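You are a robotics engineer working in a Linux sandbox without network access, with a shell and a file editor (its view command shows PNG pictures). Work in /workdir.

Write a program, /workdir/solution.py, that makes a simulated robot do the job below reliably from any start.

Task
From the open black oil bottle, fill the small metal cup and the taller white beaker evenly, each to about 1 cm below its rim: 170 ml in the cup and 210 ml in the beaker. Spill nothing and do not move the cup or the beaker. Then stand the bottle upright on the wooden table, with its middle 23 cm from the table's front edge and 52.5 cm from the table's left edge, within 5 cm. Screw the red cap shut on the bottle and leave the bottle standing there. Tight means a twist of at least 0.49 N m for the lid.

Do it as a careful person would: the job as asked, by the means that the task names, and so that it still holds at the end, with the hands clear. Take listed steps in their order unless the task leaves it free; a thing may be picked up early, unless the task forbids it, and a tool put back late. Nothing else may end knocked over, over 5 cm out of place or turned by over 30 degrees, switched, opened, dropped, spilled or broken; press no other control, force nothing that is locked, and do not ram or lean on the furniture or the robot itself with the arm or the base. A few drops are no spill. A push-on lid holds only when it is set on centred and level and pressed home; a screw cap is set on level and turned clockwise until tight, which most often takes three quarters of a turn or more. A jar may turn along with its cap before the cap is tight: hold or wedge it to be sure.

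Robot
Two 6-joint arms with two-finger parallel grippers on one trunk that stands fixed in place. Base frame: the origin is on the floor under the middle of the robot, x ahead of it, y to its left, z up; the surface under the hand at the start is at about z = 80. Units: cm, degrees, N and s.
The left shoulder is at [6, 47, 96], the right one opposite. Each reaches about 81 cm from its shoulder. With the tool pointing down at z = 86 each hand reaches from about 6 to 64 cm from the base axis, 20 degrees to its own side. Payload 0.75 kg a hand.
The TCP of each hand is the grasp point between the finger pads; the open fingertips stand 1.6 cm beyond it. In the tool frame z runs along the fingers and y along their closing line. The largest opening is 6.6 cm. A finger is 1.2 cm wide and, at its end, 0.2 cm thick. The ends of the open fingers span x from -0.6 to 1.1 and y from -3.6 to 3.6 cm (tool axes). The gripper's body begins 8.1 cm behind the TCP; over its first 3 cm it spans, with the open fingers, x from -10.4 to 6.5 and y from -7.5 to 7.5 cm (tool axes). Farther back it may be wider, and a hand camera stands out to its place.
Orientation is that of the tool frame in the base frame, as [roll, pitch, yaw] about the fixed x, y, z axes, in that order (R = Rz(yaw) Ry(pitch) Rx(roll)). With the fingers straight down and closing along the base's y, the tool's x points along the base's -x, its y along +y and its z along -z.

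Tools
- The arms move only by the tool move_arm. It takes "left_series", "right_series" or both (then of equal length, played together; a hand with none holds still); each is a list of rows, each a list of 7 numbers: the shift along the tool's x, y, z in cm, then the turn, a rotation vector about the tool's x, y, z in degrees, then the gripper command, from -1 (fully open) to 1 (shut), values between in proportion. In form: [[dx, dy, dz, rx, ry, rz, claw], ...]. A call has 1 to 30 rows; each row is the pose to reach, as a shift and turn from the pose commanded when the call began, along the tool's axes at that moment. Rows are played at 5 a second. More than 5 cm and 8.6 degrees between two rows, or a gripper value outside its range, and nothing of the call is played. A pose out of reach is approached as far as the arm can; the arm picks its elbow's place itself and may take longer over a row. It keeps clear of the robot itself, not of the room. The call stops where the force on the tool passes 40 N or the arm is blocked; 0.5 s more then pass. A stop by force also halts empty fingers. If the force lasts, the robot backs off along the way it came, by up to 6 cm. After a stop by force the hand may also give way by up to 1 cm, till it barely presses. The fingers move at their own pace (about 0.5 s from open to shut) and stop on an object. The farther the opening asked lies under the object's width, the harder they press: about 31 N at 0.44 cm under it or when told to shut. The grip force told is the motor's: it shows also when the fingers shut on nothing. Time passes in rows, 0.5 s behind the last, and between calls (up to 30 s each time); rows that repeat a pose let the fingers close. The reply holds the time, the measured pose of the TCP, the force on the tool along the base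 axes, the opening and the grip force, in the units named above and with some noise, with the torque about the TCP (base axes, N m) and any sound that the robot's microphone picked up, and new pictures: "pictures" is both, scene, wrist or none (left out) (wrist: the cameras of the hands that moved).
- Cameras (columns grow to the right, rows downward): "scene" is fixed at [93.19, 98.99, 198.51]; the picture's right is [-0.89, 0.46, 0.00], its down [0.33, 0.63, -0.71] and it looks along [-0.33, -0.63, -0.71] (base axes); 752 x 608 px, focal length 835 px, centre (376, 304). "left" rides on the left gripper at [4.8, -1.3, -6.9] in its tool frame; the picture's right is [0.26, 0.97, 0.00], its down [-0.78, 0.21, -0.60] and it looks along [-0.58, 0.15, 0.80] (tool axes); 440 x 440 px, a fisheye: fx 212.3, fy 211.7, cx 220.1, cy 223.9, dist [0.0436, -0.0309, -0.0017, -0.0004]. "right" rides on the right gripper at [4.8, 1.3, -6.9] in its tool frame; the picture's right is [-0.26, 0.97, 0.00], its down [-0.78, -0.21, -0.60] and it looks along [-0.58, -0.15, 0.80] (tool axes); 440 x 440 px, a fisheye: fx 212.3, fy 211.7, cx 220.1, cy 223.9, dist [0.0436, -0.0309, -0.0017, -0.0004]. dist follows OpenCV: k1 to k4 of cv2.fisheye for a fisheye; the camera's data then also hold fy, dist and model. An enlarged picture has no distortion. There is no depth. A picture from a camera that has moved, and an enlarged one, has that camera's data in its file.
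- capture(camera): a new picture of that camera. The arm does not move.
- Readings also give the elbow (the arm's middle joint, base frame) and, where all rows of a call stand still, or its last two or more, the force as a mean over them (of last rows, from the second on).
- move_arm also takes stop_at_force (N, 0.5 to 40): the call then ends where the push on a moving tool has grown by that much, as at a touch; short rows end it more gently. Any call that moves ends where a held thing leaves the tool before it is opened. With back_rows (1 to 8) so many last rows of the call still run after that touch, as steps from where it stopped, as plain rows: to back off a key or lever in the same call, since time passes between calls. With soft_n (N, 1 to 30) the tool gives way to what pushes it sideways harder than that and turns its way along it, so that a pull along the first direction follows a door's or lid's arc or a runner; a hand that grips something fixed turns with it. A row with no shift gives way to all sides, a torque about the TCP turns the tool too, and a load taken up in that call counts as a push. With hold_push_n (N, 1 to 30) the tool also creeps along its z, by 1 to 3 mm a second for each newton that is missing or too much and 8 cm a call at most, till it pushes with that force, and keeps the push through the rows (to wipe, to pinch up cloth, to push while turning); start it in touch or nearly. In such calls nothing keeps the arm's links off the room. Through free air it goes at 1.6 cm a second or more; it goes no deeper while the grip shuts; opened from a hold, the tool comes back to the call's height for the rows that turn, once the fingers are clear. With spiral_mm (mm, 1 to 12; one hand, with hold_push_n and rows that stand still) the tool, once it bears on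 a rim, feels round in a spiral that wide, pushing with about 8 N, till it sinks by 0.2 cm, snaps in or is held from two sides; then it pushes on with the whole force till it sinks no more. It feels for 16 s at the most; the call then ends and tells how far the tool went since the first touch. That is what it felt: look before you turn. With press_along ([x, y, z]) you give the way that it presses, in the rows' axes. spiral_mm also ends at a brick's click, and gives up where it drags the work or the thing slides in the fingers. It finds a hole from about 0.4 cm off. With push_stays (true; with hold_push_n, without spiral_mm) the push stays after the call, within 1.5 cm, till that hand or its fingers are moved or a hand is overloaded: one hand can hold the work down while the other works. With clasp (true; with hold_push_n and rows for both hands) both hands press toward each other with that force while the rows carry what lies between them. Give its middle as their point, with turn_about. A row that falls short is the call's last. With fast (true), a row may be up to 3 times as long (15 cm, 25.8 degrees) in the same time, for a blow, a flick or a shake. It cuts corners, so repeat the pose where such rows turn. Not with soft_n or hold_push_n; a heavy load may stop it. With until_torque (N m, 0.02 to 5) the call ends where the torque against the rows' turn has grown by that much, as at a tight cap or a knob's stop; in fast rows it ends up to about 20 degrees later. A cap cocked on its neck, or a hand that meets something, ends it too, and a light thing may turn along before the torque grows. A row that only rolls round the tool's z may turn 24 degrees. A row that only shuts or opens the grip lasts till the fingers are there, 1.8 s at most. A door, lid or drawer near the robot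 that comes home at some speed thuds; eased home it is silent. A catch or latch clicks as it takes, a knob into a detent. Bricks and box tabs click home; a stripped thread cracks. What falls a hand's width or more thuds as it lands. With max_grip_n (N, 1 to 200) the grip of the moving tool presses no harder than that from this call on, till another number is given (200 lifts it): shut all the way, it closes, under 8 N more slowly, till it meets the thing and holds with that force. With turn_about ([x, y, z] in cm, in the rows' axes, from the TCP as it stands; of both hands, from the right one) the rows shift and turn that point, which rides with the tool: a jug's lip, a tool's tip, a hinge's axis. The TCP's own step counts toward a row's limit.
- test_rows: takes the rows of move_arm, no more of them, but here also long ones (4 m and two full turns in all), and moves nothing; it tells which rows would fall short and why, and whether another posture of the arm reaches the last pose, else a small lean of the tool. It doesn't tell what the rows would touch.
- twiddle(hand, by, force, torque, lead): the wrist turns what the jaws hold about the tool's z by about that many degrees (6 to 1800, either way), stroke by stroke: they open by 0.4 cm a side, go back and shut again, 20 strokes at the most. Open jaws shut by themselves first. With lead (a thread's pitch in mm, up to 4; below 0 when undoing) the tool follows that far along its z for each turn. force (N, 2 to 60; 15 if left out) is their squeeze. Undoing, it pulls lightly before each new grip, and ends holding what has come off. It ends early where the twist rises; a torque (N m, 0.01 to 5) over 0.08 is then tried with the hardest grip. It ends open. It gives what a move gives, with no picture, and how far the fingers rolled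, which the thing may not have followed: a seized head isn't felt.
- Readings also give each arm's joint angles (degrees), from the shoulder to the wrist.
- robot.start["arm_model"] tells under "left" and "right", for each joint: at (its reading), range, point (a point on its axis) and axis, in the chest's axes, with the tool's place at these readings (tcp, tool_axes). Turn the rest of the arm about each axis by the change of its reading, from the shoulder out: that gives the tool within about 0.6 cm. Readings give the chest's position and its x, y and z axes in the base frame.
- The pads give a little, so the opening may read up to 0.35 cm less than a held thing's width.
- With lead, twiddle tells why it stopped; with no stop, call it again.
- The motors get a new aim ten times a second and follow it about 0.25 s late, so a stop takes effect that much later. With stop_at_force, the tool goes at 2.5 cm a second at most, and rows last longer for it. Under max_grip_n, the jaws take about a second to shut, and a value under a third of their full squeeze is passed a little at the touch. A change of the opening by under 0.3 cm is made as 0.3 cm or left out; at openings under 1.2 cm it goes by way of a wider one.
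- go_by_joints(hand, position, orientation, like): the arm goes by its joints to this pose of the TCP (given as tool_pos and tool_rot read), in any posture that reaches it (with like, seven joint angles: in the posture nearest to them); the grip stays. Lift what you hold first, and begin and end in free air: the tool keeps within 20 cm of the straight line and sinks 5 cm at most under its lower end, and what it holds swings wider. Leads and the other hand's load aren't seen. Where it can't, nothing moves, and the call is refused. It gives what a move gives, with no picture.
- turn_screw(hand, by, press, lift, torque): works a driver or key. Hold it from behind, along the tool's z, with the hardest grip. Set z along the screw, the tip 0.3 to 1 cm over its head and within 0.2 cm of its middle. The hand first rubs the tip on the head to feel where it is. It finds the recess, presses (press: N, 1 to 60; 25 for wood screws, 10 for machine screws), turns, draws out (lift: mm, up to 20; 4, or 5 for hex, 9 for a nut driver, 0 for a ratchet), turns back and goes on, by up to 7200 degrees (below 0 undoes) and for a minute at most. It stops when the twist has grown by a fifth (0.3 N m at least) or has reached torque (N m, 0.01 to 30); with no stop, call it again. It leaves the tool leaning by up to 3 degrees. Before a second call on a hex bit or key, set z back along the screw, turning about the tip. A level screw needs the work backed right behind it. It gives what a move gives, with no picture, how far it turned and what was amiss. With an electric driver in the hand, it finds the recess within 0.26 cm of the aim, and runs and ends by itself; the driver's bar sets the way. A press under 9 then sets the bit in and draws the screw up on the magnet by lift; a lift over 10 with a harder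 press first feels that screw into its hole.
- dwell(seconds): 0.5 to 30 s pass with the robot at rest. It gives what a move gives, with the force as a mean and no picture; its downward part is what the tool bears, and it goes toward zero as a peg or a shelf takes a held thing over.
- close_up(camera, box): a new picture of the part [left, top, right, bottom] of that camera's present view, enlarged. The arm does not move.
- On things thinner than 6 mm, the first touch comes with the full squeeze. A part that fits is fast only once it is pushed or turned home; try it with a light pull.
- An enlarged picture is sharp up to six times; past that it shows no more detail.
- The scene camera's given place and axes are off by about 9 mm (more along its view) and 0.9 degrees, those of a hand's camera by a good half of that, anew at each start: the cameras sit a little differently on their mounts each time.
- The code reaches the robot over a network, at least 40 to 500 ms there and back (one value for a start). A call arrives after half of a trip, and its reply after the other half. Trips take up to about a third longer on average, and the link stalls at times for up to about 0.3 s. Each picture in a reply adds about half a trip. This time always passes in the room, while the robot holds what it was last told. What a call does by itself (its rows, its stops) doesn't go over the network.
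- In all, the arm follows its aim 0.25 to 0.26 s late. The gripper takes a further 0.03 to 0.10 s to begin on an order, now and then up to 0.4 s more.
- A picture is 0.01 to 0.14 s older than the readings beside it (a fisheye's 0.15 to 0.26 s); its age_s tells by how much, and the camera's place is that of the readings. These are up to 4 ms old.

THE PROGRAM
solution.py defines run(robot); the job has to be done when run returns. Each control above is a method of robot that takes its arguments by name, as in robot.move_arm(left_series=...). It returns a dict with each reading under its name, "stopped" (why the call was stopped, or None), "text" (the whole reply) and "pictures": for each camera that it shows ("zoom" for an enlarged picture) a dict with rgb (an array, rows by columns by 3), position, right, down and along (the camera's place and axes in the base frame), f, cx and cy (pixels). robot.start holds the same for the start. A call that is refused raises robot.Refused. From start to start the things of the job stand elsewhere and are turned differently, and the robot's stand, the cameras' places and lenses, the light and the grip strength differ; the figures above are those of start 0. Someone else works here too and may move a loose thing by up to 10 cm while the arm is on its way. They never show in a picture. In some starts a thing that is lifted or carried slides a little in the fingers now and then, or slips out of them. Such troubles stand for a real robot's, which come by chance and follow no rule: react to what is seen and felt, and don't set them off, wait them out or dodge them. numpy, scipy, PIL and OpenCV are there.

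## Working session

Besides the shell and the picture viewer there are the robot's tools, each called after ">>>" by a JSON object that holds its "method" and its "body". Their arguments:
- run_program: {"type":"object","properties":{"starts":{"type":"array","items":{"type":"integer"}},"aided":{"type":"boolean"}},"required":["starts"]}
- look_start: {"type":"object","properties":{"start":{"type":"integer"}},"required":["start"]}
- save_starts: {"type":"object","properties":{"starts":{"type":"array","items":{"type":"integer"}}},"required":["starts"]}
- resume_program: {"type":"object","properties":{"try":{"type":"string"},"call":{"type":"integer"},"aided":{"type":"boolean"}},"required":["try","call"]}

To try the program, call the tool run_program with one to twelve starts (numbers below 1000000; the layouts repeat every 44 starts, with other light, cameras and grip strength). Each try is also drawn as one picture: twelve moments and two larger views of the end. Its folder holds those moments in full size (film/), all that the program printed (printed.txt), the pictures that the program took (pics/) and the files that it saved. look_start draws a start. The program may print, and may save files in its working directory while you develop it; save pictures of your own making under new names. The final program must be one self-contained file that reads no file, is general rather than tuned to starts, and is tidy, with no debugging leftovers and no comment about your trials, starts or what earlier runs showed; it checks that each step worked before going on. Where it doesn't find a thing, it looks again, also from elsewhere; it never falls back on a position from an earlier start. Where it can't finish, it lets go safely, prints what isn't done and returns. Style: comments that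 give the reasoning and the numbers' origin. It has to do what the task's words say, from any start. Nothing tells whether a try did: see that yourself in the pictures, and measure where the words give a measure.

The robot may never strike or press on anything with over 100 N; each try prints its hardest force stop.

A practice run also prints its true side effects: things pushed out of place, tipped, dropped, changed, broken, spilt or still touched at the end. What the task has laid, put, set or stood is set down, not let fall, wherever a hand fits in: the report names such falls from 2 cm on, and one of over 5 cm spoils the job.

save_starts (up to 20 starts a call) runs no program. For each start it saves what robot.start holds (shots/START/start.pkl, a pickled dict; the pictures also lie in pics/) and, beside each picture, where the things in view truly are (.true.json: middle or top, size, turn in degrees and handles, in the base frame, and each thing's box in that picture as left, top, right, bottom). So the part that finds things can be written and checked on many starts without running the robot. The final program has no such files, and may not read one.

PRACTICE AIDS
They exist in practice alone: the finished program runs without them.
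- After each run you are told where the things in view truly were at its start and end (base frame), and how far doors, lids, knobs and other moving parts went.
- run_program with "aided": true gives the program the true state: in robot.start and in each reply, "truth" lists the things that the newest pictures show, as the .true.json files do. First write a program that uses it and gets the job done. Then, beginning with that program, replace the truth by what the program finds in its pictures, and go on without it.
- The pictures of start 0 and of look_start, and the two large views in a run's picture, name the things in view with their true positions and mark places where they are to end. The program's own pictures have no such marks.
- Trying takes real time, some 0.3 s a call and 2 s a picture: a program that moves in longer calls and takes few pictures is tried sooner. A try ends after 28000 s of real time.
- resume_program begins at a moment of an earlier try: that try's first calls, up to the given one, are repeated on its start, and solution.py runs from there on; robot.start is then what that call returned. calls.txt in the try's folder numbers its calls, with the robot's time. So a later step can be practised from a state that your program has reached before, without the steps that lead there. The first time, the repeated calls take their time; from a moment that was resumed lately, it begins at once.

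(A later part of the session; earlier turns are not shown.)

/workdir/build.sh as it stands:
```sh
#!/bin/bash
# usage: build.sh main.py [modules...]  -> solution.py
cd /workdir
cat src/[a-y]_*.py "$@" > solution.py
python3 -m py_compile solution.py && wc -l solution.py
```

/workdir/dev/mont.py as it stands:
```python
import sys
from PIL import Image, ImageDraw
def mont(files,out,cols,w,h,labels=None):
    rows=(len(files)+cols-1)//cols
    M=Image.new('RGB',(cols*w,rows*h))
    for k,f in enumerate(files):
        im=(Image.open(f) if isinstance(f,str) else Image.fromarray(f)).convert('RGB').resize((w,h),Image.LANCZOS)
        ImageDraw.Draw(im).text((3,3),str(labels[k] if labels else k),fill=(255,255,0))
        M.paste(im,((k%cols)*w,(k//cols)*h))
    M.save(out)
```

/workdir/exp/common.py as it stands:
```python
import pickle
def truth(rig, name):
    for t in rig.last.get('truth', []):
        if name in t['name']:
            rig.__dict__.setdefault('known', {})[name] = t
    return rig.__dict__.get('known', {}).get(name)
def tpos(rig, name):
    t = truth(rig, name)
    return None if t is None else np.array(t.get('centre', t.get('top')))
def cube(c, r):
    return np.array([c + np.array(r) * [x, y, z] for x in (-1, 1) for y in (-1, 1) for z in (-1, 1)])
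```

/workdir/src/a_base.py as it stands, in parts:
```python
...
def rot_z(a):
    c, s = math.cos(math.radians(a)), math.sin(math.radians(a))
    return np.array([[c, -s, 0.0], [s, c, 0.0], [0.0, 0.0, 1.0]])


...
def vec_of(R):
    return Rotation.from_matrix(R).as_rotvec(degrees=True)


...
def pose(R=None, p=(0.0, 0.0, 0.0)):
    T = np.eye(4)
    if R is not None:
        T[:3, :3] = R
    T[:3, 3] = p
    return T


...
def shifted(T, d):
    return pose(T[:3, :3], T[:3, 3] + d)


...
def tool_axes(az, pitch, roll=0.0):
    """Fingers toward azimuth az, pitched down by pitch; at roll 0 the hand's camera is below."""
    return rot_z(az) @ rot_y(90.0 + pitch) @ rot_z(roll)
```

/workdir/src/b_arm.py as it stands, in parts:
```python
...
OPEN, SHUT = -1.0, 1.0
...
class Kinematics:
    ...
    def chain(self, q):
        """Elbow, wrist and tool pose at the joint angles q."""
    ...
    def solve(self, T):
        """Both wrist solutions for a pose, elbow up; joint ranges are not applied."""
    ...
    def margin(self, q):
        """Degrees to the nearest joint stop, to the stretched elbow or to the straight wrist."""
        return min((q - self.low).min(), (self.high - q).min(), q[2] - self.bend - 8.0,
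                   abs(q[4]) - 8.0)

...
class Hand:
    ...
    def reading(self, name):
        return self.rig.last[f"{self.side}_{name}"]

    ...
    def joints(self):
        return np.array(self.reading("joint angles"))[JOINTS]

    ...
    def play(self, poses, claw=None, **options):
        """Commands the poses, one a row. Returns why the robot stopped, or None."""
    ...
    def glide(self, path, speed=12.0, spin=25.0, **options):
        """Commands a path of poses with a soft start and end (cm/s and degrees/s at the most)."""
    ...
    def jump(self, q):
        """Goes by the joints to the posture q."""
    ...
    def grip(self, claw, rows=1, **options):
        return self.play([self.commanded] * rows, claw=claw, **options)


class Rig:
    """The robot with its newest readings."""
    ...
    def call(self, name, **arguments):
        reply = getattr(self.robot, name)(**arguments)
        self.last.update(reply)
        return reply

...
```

>>> {"method": "run_program", "body": {"starts": [39], "aided": true}}

```text
start 39: the program ran to its end; ended at 28 s after 19 calls; force stops 0; side effects: none; picture: runs/006_start39/film.png
truly, at the start (base frame, cm): motor oil bottle middle [50.9, -5.5, 91.1], turned 68.0 degrees; oil cup middle [72.3, -16.2, 83.8], turned 103.0 degrees; coolant beaker middle [62.3, -12.5, 84.5], turned -137.0 degrees; long wooden table top [50.0, -2.5, 80.0], turned 90.0 degrees; lid middle [40.8, 8.0, 81.1], turned 90.0 degrees
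truly, at the end (base frame, cm): motor oil bottle middle [52.3, 1.2, 91.1], turned 84.0 degrees; oil cup middle [72.3, -16.2, 83.8], turned 103.0 degrees; coolant beaker middle [62.3, -12.5, 84.5], turned -137.0 degrees; long wooden table top [50.0, -2.5, 80.0], turned 90.0 degrees; lid middle [40.8, 8.0, 81.1], turned 90.0 degrees
```

```bash
cd /workdir && head -9 runs/006_start39/log.txt | cut -c1-400; cat > dev/pics.py <<'E'
import sys,glob
sys.path.insert(0,'/workdir/dev')
from mont import *
import numpy as np
# usage: pics.py rundir pattern cols size [first last step]
f=sorted(glob.glob(f'{sys.argv[1]}/pics/{sys.argv[2]}.png'))
if len(sys.argv)>5: f=f[int(sys.argv[5]):int(sys.argv[6]):int(sys.argv[7]) if len(sys.argv)>7 else 1]
ims=[]
for x in f:
    a=np.array(Image.open(x).convert('RGB'));h,w=a.shape[:2]
    if w>h: a=np.pad(a,(((w-h)//2,(w-h)//2),(0,0),(0,0)))
    ims.append((255*(a/255.)**0.7).astype(np.uint8))
s=int(sys.argv[4]);mont(ims,'/workdir/m.png',int(sys.argv[3]),s,s,[x.split('/')[-1][:-4] for x in f]);print(len(f))
E
python3 dev/pics.py runs/006_start39 '*' 3 520 3 99
```

```text
[array([  23.,   15.,  114.,  103.,   43., -127.]), array([ 23.,  15., 114., -77., -43.,  53.])]
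None
jump t 3.1 tcp [ 46.83 -15.08  97.33] cmd- [ 0.14 -0.16  0.17] [ 0.  -0.2 -0.6] q [  23.   16.  114.  103.   43. -127.] op 6.59 gf 0.0 F [1.6, 0.8, 5.3] B {'centre': [50.9, -5.5, 91.1], 'yaw': 68.0, 'tilt': 0, 'foot_top_z': [80.0, 102.3]} None
pre t 5.3 tcp [ 47.05 -15.4   89.37] cmd- [0.05 0.01 0.3 ] [ 0.6 -0.4 -0.1] q [  23.   26.  116.  116.   47. -144.] op 6.59 gf 0.1 F [1.5, 1.6, 5.6] B {'centre': [50.9, -5.5, 91.1], 'yaw': 68.0, 'tilt': 0, 'foot_top_z': [80.0, 102.3]} None
pre2 t 8.6 tcp [ 46.9  -15.29  89.24] cmd- [0.21 0.23 1.04] [ 0.6 -1.2  0. ] q [  23.   27.  116.  116.   48. -145.] op 6.59 gf 0.1 F [-3.5, -1.9, -0.5] B {'centre': [50.9, -5.5, 91.1], 'yaw': 68.0, 'tilt': 0, 'foot_top_z': [80.0, 102.3]} None
in t 15.1 tcp [50.62 -6.67 89.67] cmd- [0.12 0.48 0.87] [ 0.7 -1.   0.2] q [  31.   35.   98.  116.   38. -136.] op 6.59 gf 0.2 F [-12.2, -10.1, 3.6] B {'centre': [52.2, 0.6, 91.1], 'yaw': 84.0, 'tilt': 0, 'foot_top_z': [80.0, 102.3]} None
shut t 17.7 tcp [50.47 -6.45 89.64] cmd- [0.27 0.26 0.9 ] [ 1.  -0.7 -0.1] q [  32.   35.   98.  116.   38. -136.] op 0.0 gf 25.1 F [-10.5, -7.2, 2.9] B {'centre': [52.2, 1.3, 91.1], 'yaw': 82.0, 'tilt': 0, 'foot_top_z': [80.0, 102.3]} None
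lift t 20.6 tcp [50.41 -6.32 93.23] cmd- [0.38 0.15 3.17] [ 1.6 -2.8 -0.1] q [  32.   31.   97.  106.   35. -123.] op 0.0 gf 25.1 F [-0.1, -0.9, -7.6] B {'centre': [52.2, 1.3, 91.1], 'yaw': 82.0, 'tilt': 0, 'foot_top_z': [80.0, 102.3]} None
lift2 t 24.7 tcp [50.75 -6.43 95.93] cmd- [-0.03 -0.13  2.57] [ 1.4 -2.  -0.1] q [  32.   28.   96.  106.   35. -123.] op 0.0 gf 25.1 F [14.1, 8.2, -5.7] B {'centre': [52.3, 1.2, 91.1], 'yaw': 84.0, 'tilt': 0, 'foot_top_z': [80.0, 102.3]} None
7
```

View /workdir/m.png

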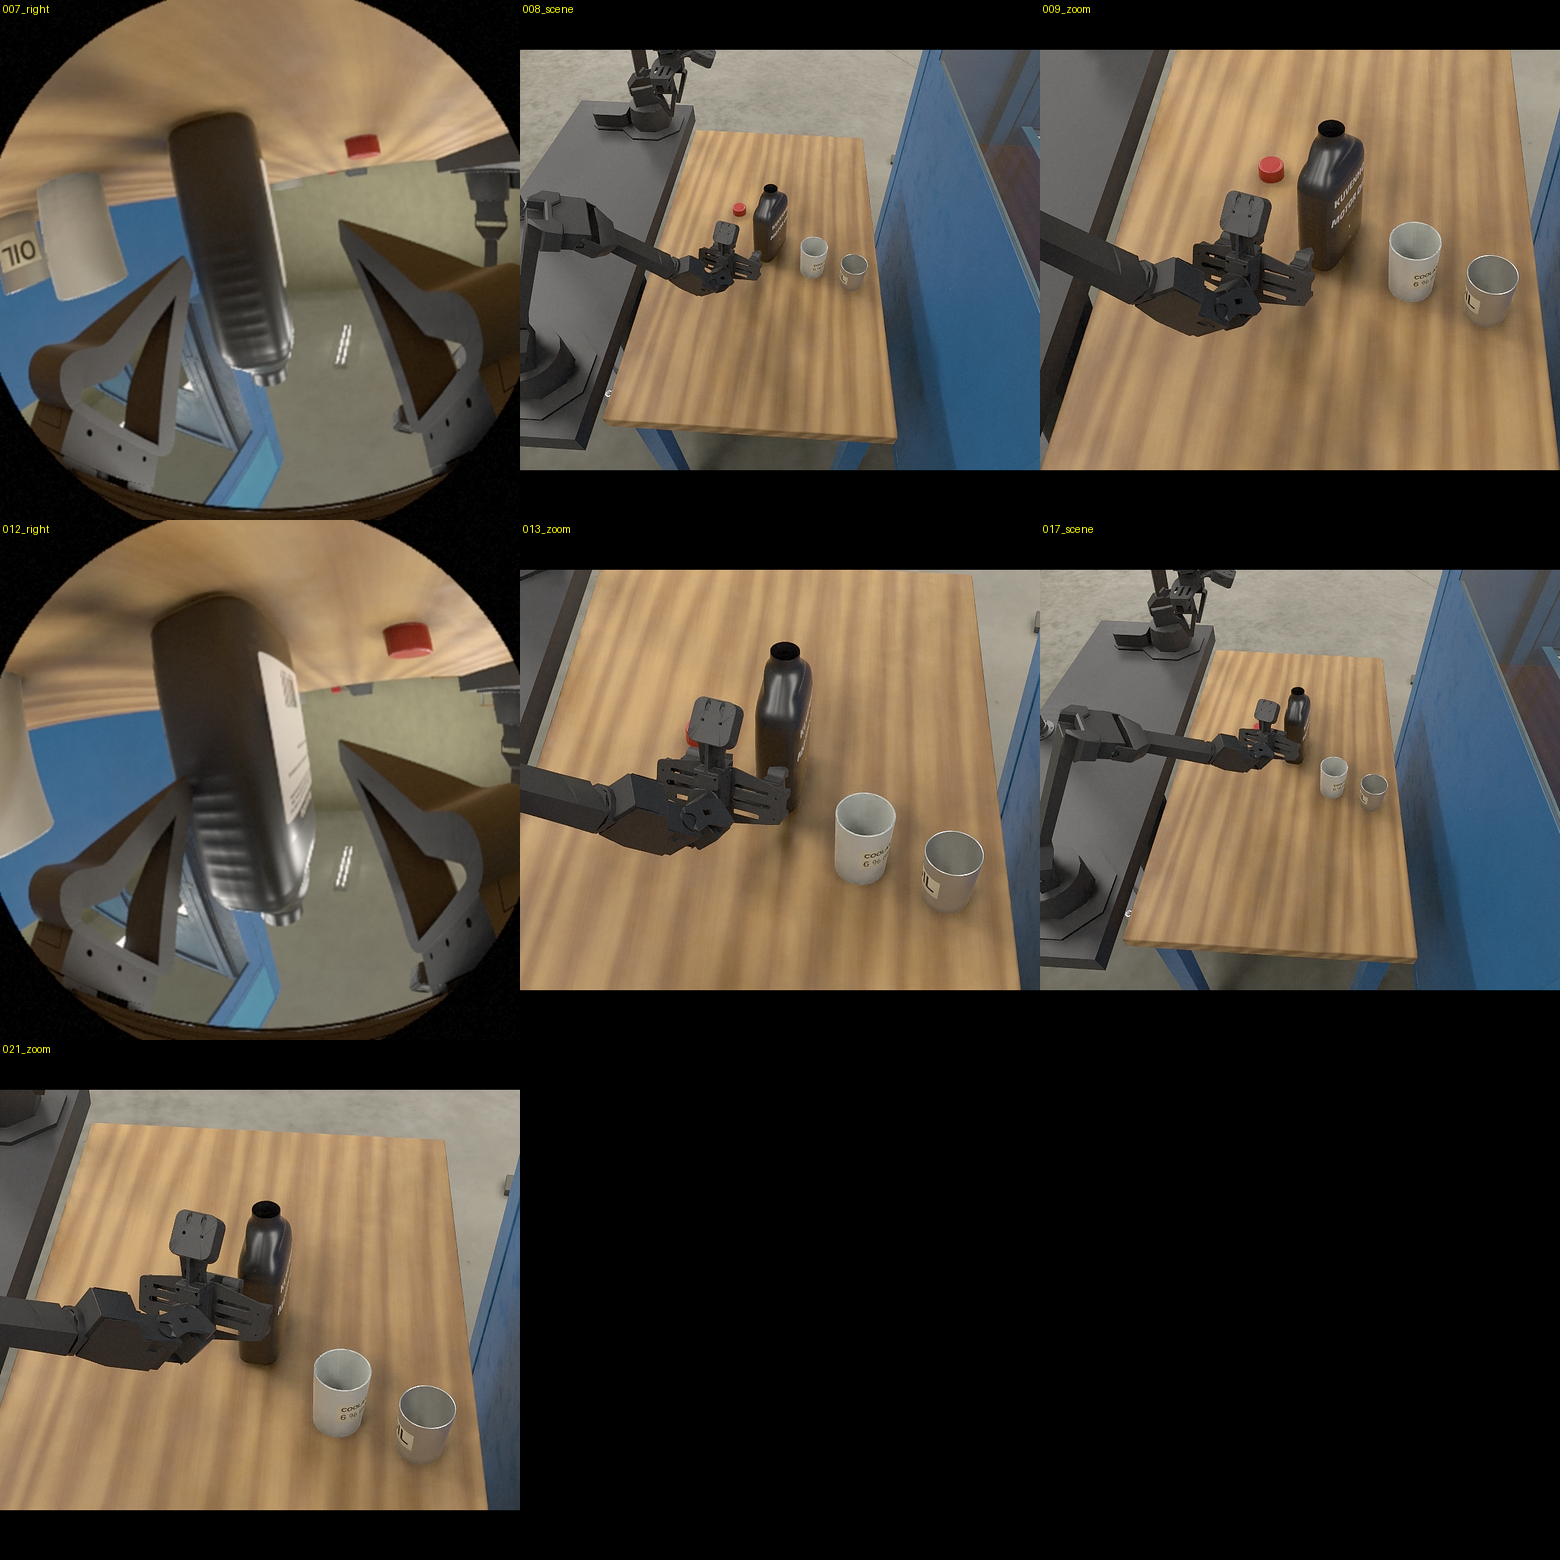

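```bash
cd /workdir && cat >> exp/common.py <<'E'
LOG=open('log.txt','w')
np.set_printoptions(suppress=True, linewidth=200)
def log(*a):
    print(*a,file=LOG,flush=True)
def st(rig,h,tag,thing=None):
    b=truth(rig,thing) if thing else {}
    log(tag,'t',rig.last['time'],'tcp',h.pose[:3,3].round(2),'lag',(h.commanded[:3,3]-h.pose[:3,3]).round(2),vec_of(h.commanded[:3,:3]@h.pose[:3,:3].T).round(1),'q',h.joints.round(1),'op',h.opening,'F',h.reading('wrist_force'),*[v for k,v in (b or {}).items() if k not in('name','size','box','foot_top_z')], rig.last['stopped'] or '')
E
cat > exp/e3.py <<'E'
def run(robot):
    rig = Rig(robot); h=rig.right
    H=pose(tool_axes(68,20),[47,-15,100])
    q=max(h.kin.solve(H),key=h.kin.margin)
    h.jump(q); st(rig,h,'jump')
    rig.call('dwell',seconds=3); st(rig,h,'dwell')
    for d in ([0,0,-5],[0,0,0],[0,0,5],[0,0,0],[0,0,0.3],[0,0,0.6],[0,0,0.9],[0,0,1.2],[0,0,0.9],[0,0,0.6],[0,0,0.3],[0,0,0],[.3,0,0],[.6,0,0],[.9,0,0],[.6,0,0],[.3,0,0],[0,0,0]):
        h.glide([shifted(H,np.array(d))],speed=6); st(rig,h,str(d))
        if abs(d[2])==5:
            rig.call('dwell',seconds=2); st(rig,h,' dwell')
    for a in (0.3,0.6,0.9,1.2,1.5,1.2,0.9,0.6):
        h.play([H@pose(rot_z(a))]); st(rig,h,'roll %.1f'%a)
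    h.grip(SHUT); st(rig,h,'shut')
    h.glide([shifted(H,np.array([0,0,5]))],speed=6); st(rig,h,'up')
    h.glide([H],speed=6); st(rig,h,'down')
E
./build.sh exp/common.py exp/e3.py
```

```text
377 solution.py
```

>>> {"method": "run_program", "body": {"starts": [39], "aided": true}}

```text
start 39: the program ran to its end; ended at 52 s after 33 calls; force stops 0; side effects: none; picture: runs/007_start39/film.png
truly, at the start (base frame, cm): motor oil bottle middle [50.9, -5.5, 91.1], turned 68.0 degrees; oil cup middle [72.3, -16.2, 83.8], turned 103.0 degrees; coolant beaker middle [62.3, -12.5, 84.5], turned -137.0 degrees; long wooden table top [50.0, -2.5, 80.0], turned 90.0 degrees; lid middle [40.8, 8.0, 81.1], turned 90.0 degrees
truly, at the end (base frame, cm): motor oil bottle middle [50.9, -5.5, 91.1], turned 68.0 degrees; oil cup middle [72.3, -16.2, 83.8], turned 103.0 degrees; coolant beaker middle [62.3, -12.5, 84.5], turned -137.0 degrees; long wooden table top [50.0, -2.5, 80.0], turned 90.0 degrees; lid middle [40.8, 8.0, 81.1], turned 90.0 degrees
```

```bash
cd /workdir && cat runs/007_start39/log.txt | sed 's/ op .* F / F /' | tr -s ' '
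```

```text
jump t 3.1 tcp [ 46.85 -14.81 99.82] lag [ 0.15 -0.19 0.18] [ 0.3 -0.1 -0.5] q [ 23.5 12.9 112.1 98.1 42.1 -120.1] F [1.5, 0.8, 5.5] 
dwell t 7.0 tcp [ 46.81 -14.91 99.62] lag [ 0.19 -0.09 0.38] [ 0.3 -0.3 -0.5] q [ 23.4 12.9 112.3 98.2 42.1 -120.3] F [1.3, -0.1, 4.1] 
[0, 0, -5] t 9.3 tcp [ 46.99 -15.03 94.74] lag [0.01 0.03 0.26] [ 0.5 -0.1 -0.2] q [ 23.2 18.9 114.8 107.2 43.8 -132.6] F [2.3, 2.6, 6.2] 
 dwell t 12.2 tcp [ 47. -15.07 94.66] lag [0. 0.07 0.34] [ 0.5 -0.2 -0.2] q [ 23.2 18.9 114.9 107.2 43.9 -132.6] F [0.5, 1.2, 4.6] 
[0, 0, 0] t 14.5 tcp [ 46.78 -15.1 97.52] lag [0.22 0.1 2.48] [ 1.1 -2.4 -0.3] q [ 23.2 14.9 113.1 98.8 42.2 -121. ] F [-0.5, -1.0, -9.1] 
[0, 0, 5] t 16.7 tcp [ 46.96 -14.96 102.63] lag [ 0.04 -0.04 2.37] [ 1.1 -2.4 -0.2] q [ 23.3 9.9 108.8 88.5 41.6 -107.1] F [-0.1, -0.8, -7.6] 
 dwell t 19.7 tcp [ 46.99 -14.96 102.78] lag [ 0.01 -0.04 2.22] [ 1.1 -2.2 -0.2] q [ 23.3 9.8 108.7 88.5 41.6 -107.1] F [2.1, 0.5, -7.7] 
[0, 0, 0] t 22.1 tcp [ 46.98 -15.04 99.68] lag [0.02 0.04 0.32] [ 0.5 -0.1 -0.1] q [ 23.3 12.8 112.3 98.2 41.8 -120.4] F [0.8, 1.8, 4.3] 
[0, 0, 0.3] t 23.2 tcp [ 46.93 -15.05 99.58] lag [0.07 0.05 0.72] [ 0.5 -0.4 -0.1] q [ 23.2 12.8 112.4 98.1 41.9 -120.1] F [-0.4, 1.2, 2.3] 
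[0, 0, 0.6] t 24.3 tcp [ 46.82 -15.06 99.45] lag [0.18 0.06 1.15] [ 0.7 -0.9 -0.1] q [ 23.2 12.8 112.4 97.5 41.9 -119.3] F [-3.7, -1.1, -2.2] 
[0, 0, 0.9] t 25.4 tcp [ 46.76 -15.08 99.38] lag [0.24 0.08 1.52] [ 0.8 -1.4 -0.2] q [ 23.2 12.8 112.4 97. 41.9 -118.5] F [-1.7, -1.4, -3.0] 
[0, 0, 1.2] t 26.4 tcp [ 46.72 -15.08 99.34] lag [0.28 0.08 1.86] [ 0.9 -1.8 -0.3] q [ 23.2 12.8 112.3 96.4 41.9 -117.7] F [-3.9, -2.2, -5.2] 
[0, 0, 0.9] t 27.5 tcp [ 46.79 -15.06 99.45] lag [0.21 0.06 1.45] [ 0.9 -1.5 -0.2] q [ 23.2 12.8 112.2 96.6 41.9 -118. ] F [-3.0, -3.0, -1.6] 
[0, 0, 0.6] t 28.6 tcp [ 46.89 -15.05 99.57] lag [0.11 0.05 1.03] [ 0.7 -0.9 -0.2] q [ 23.2 12.8 112.2 97.1 41.8 -118.8] F [0.4, 0.9, 1.7] 
[0, 0, 0.3] t 29.7 tcp [ 46.96 -15.03 99.65] lag [0.04 0.03 0.65] [ 0.5 -0.5 -0.2] q [ 23.2 12.8 112.2 97.7 41.8 -119.5] F [0.6, -0.1, 3.9] 
[0, 0, 0] t 30.8 tcp [ 47.02 -15.03 99.72] lag [-0.02 0.03 0.28] [ 0.4 -0.1 -0.1] q [ 23.2 12.8 112.2 98.2 41.8 -120.2] F [1.6, 0.1, 5.9] 
[0.3, 0, 0] t 31.9 tcp [ 47.06 -15.03 99.37] lag [0.24 0.03 0.63] [ 0.5 -0.6 -0. ] q [ 23.2 13.3 112.2 98.3 41.9 -120.2] F [-8.0, -1.8, 3.0] 
[0.6, 0, 0] t 32.9 tcp [ 47.25 -15.09 99.21] lag [0.35 0.09 0.79] [ 0.6 -0.6 -0. ] q [ 23. 13.7 111.8 97.9 42. -120. ] F [-14.2, -3.6, 1.2] 
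[0.9, 0, 0] t 34.1 tcp [ 47.58 -15.03 99.24] lag [0.32 0.03 0.76] [ 0.6 -0.6 -0. ] q [ 22.9 14.1 111.1 97.6 42.1 -119.6] F [-13.0, -3.2, 1.3] 
[0.6, 0, 0] t 35.1 tcp [ 47.62 -15.06 99.21] lag [-0.02 0.06 0.79] [ 0.6 -0.7 -0. ] q [ 22.8 14.2 111. 97.6 42.1 -119.6] F [-0.4, 0.8, 1.6] 
[0.3, 0, 0] t 36.3 tcp [ 47.45 -15.08 98.99] lag [-0.15 0.08 1.01] [ 0.6 -0.9 0. ] q [ 22.9 14.2 111.5 97.9 42.1 -119.9] F [7.9, 2.3, 1.0] 
[0, 0, 0] t 37.5 tcp [ 47.15 -15.09 98.59] lag [-0.15 0.09 1.41] [ 0.8 -1.2 -0. ] q [ 23. 14.2 112.2 98.3 42.1 -120.4] F [10.3, 3.7, -1.0] 
roll 0.3 t 38.5 tcp [ 47.13 -15.09 98.57] lag [-0.13 0.09 1.43] [ 0.9 -1. -0.2] q [ 23. 14.2 112.3 98.3 42.1 -120.4] F [9.9, 2.6, -1.2] 
roll 0.6 t 39.6 tcp [ 47.11 -15.08 98.57] lag [-0.11 0.08 1.43] [ 0.8 -1.1 -0.2] q [ 23.1 14.2 112.3 98.3 42.1 -120. ] F [5.7, 3.3, -3.0] 
roll 0.9 t 40.7 tcp [ 47.09 -15.08 98.59] lag [-0.09 0.08 1.41] [ 0.8 -1.3 -0.1] q [ 23.1 14.1 112.3 98.3 42.1 -119.6] F [5.8, 3.4, -2.0] 
roll 1.2 t 41.9 tcp [ 47.07 -15.08 98.58] lag [-0.07 0.08 1.42] [ 0.8 -1.4 -0.1] q [ 23.1 14.1 112.3 98.2 42.1 -119.1] F [1.9, 2.0, -2.7] 
roll 1.5 t 43.0 tcp [ 47.06 -15.08 98.59] lag [-0.06 0.08 1.41] [ 0.9 -1.1 -0.3] q [ 23.1 14.1 112.3 98.2 42.1 -119.1] F [2.5, 1.7, -2.2] 
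roll 1.2 t 44.0 tcp [ 47.06 -15.08 98.6 ] lag [-0.06 0.08 1.4 ] [ 0.7 -1.4 -0.2] q [ 23.1 14.1 112.3 98.2 42.2 -119.1] F [2.4, 1.3, -2.9] 
roll 0.9 t 45.1 tcp [ 47.04 -15.08 98.59] lag [-0.04 0.08 1.41] [ 0.8 -1.6 -0.2] q [ 23.1 14.1 112.3 98.1 42.2 -119.1] F [5.8, 1.9, -3.2] 
roll 0.6 t 46.2 tcp [ 47.02 -15.07 98.57] lag [-0.02 0.07 1.43] [ 0.9 -1.4 -0.1] q [ 23.1 14.1 112.3 98.1 42.2 -119.6] F [8.6, 2.7, -2.4] 
shut t 47.7 tcp [ 47.01 -15.07 98.58] lag [-0.01 0.07 1.42] [ 0.9 -1.3 -0.2] q [ 23.1 14.1 112.4 98.1 42.1 -119.7] F [4.0, 0.7, -3.9] 
up t 50.0 tcp [ 47.05 -15.06 102.54] lag [-0.05 0.06 2.46] [ 1.1 -2.7 -0.1] q [ 23.1 10.1 108.8 88.6 41.7 -107. ] F [0.3, -1.5, -8.9] 
down t 52.2 tcp [ 47.17 -15.04 99.63] lag [-0.17 0.04 0.37] [ 0.4 -0.4 0.2] q [ 23.2 13.1 112. 98.2 41.7 -119.9] F [2.0, 1.1, 5.5] 
```

```bash
cd /workdir && cat > exp/e4.py <<'E'
def run(robot):
    rig = Rig(robot); rng=np.random.default_rng(1); data=[]
    for h,sg in ((rig.right,-1),(rig.left,1)):
        for p,az,pit in (([45,35,108],-10,70),([55,30,100],-20,15),([35,35,100],-70,25),([68,40,104],0,40)):
            H=pose(tool_axes(az*sg,pit),np.array(p)*[1,sg,1])
            sols=h.kin.solve(H)
            if not sols: log('none',p); continue
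            q0=max(sols,key=h.kin.margin)
            try: h.jump(q0)
            except robot.Refused as e: log('refused',e); continue
            qc=q0
            for k in range(10):
                for _ in range(100):
                    d=rng.choice([-1,1],6)*rng.uniform(3.5,6,6)
                    q=qc+d
                    if np.abs(q-q0).max()<9 and h.kin.margin(q)>0: break
                else: q=q0
                before=h.joints
                h.glide([h.kin.chain(qc+(q-qc)*t)[2] for t in (.25,.5,.75,1)],speed=10)
                data.append((h.side,q,before,h.joints,rig.last['stopped'])); qc=q
    pickle.dump(data,open('lag.pkl','wb'))
E
./build.sh exp/common.py exp/e4.py
```

```text
383 solution.py
```

>>> {"method": "run_program", "body": {"starts": [39,2,20]}}

```text
start 39: the program ran to its end; ended at 188 s after 88 calls; force stops 0; side effects: none; picture: runs/008_start39/film.png
truly, at the start (base frame, cm): motor oil bottle middle [50.9, -5.5, 91.1], turned 68.0 degrees; oil cup middle [72.3, -16.2, 83.8], turned 103.0 degrees; coolant beaker middle [62.3, -12.5, 84.5], turned -137.0 degrees; long wooden table top [50.0, -2.5, 80.0], turned 90.0 degrees; lid middle [40.8, 8.0, 81.1], turned 90.0 degrees
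truly, at the end (base frame, cm): motor oil bottle middle [50.9, -5.5, 91.1], turned 68.0 degrees; oil cup middle [72.3, -16.2, 83.8], turned 103.0 degrees; coolant beaker middle [62.3, -12.5, 84.5], turned -137.0 degrees; long wooden table top [50.0, -2.5, 80.0], turned 90.0 degrees; lid middle [40.8, 8.0, 81.1], turned 90.0 degrees

start 2: the program ran to its end; ended at 174 s after 88 calls; force stops 0; side effects: none; picture: runs/008_start2/film.png
truly, at the start (base frame, cm): motor oil bottle middle [63.1, 8.9, 91.1], turned -137.0 degrees; oil cup middle [69.6, -9.7, 83.8], turned 37.0 degrees; coolant beaker middle [44.0, -18.1, 84.5], turned 173.0 degrees; long wooden table top [50.0, -2.5, 80.0], turned 90.0 degrees; lid middle [44.9, 8.0, 81.1], turned 90.0 degrees
truly, at the end (base frame, cm): motor oil bottle middle [63.1, 8.9, 91.1], turned -137.0 degrees; oil cup middle [69.6, -9.7, 83.8], turned 37.0 degrees; coolant beaker middle [44.0, -18.1, 84.5], turned 173.0 degrees; long wooden table top [50.0, -2.5, 80.0], turned 90.0 degrees; lid middle [44.9, 8.0, 81.1], turned 90.0 degrees

start 20: the program ran to its end; ended at 160 s after 88 calls; force stops 0; side effects: none; picture: runs/008_start20/film.png
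truly, at the start (base frame, cm): motor oil bottle middle [63.6, 5.6, 91.1], turned -123.0 degrees; oil cup middle [73.1, -20.6, 83.8], turned -106.0 degrees; coolant beaker middle [56.7, -30.4, 84.5], turned 39.0 degrees; long wooden table top [50.0, -2.5, 80.0], turned 90.0 degrees; lid middle [43.8, 8.0, 81.1], turned 90.0 degrees
truly, at the end (base frame, cm): motor oil bottle middle [63.6, 5.6, 91.1], turned -123.0 degrees; oil cup middle [73.1, -20.6, 83.8], turned -106.0 degrees; coolant beaker middle [56.7, -30.4, 84.5], turned 39.0 degrees; long wooden table top [50.0, -2.5, 80.0], turned 90.0 degrees; lid middle [43.8, 8.0, 81.1], turned 90.0 degrees
```

```bash
cd /workdir && cat > dev/lag.py <<'E'
import pickle,glob,numpy as np
np.set_printoptions(suppress=True,precision=2,linewidth=200)
for f in sorted(glob.glob('runs/008_*/lag.pkl')):
    D=pickle.load(open(f,'rb'))
    for side in('right','left'):
        d=[x for x in D if x[0]==side and not x[4]]
        qc=np.array([x[1] for x in d]);b=np.array([x[2] for x in d]);q=np.array([x[3] for x in d])
        lag=qc-q;s=np.sign(q-b);r=np.radians
        print(f,side,len(d))
        fo=r(q[:,1]+q[:,2]); tz=np.sin(fo)*np.cos(r(q[:,4]))+np.cos(fo)*np.sin(r(q[:,4]))*np.cos(r(q[:,3]))
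        for j in range(6):
            A=[np.ones(len(d)),s[:,j]]
            if j==1: A+=[np.sin(r(q[:,1]+11)),np.sin(fo),tz]
            if j==2: A+=[np.sin(fo),tz]
            if j==3: A+=[np.sin(fo)*np.sin(r(q[:,4]))*np.sin(r(q[:,3]))]
            if j==4: A+=[np.cos(fo)*np.sin(r(q[:,4]))+np.sin(fo)*np.cos(r(q[:,4]))*np.cos(r(q[:,3]))]
            A=np.array(A).T;ok=np.abs(q-b)[:,j]>0.8
            c=np.linalg.lstsq(A[ok],lag[ok,j],rcond=None)[0]
            print('  j',j,c,'rms',np.std((A@c-lag[:,j])[ok]).round(2),end=';')
        print()
E
python3 dev/lag.py
```

```text
runs/008_start2/lag.pkl right 40
  j 0 [0.   0.18] rms 0.12;  j 1 [-0.22  0.94 -0.99 -0.6  -0.07] rms 0.19;  j 2 [ 0.3   0.37 -0.64 -0.19] rms 0.15;  j 3 [-0.06  0.14  0.53] rms 0.23;  j 4 [ 0.02  0.24 -0.29] rms 0.17;  j 5 [0.06 0.18] rms 0.27;
runs/008_start2/lag.pkl left 40
  j 0 [0.01 0.16] rms 0.14;  j 1 [-0.23  0.94 -1.23 -0.45 -0.11] rms 0.2;  j 2 [-0.22  0.37 -0.16 -0.08] rms 0.14;  j 3 [0.06 0.18 0.46] rms 0.31;  j 4 [-0.05  0.27 -0.16] rms 0.18;  j 5 [-0.    0.15] rms 0.31;
runs/008_start20/lag.pkl right 40
  j 0 [0.01 0.17] rms 0.1;  j 1 [-0.13  0.96 -0.88 -0.7  -0.17] rms 0.19;  j 2 [ 0.41  0.47 -0.82 -0.08] rms 0.13;  j 3 [0.03 0.16 0.39] rms 0.24;  j 4 [-0.01  0.21 -0.19] rms 0.2;  j 5 [0.06 0.16] rms 0.24;
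runs/008_start20/lag.pkl left 40
  j 0 [0.01 0.15] rms 0.1;  j 1 [ 0.25  0.94 -0.98 -1.01 -0.27] rms 0.14;  j 2 [-0.13  0.43 -0.14 -0.1 ] rms 0.12;  j 3 [0.   0.14 0.64] rms 0.31;  j 4 [-0.01  0.2  -0.25] rms 0.17;  j 5 [0.05 0.22] rms 0.27;
runs/008_start39/lag.pkl right 40
  j 0 [0.02 0.17] rms 0.11;  j 1 [-0.29  0.94 -1.34 -0.4  -0.02] rms 0.17;  j 2 [-0.57  0.42  0.21 -0.02] rms 0.19;  j 3 [-0.03  0.14  0.51] rms 0.25;  j 4 [ 0.03  0.28 -0.27] rms 0.21;  j 5 [0.1 0.1] rms 0.25;
runs/008_start39/lag.pkl left 40
  j 0 [-0.03  0.12] rms 0.11;  j 1 [-0.02  0.94 -1.01 -0.61 -0.37] rms 0.16;  j 2 [ 0.4   0.48 -0.82 -0.1 ] rms 0.13;  j 3 [-0.05  0.12  0.58] rms 0.24;  j 4 [ 0.02  0.25 -0.23] rms 0.16;  j 5 [0.07 0.17] rms 0.25;
```

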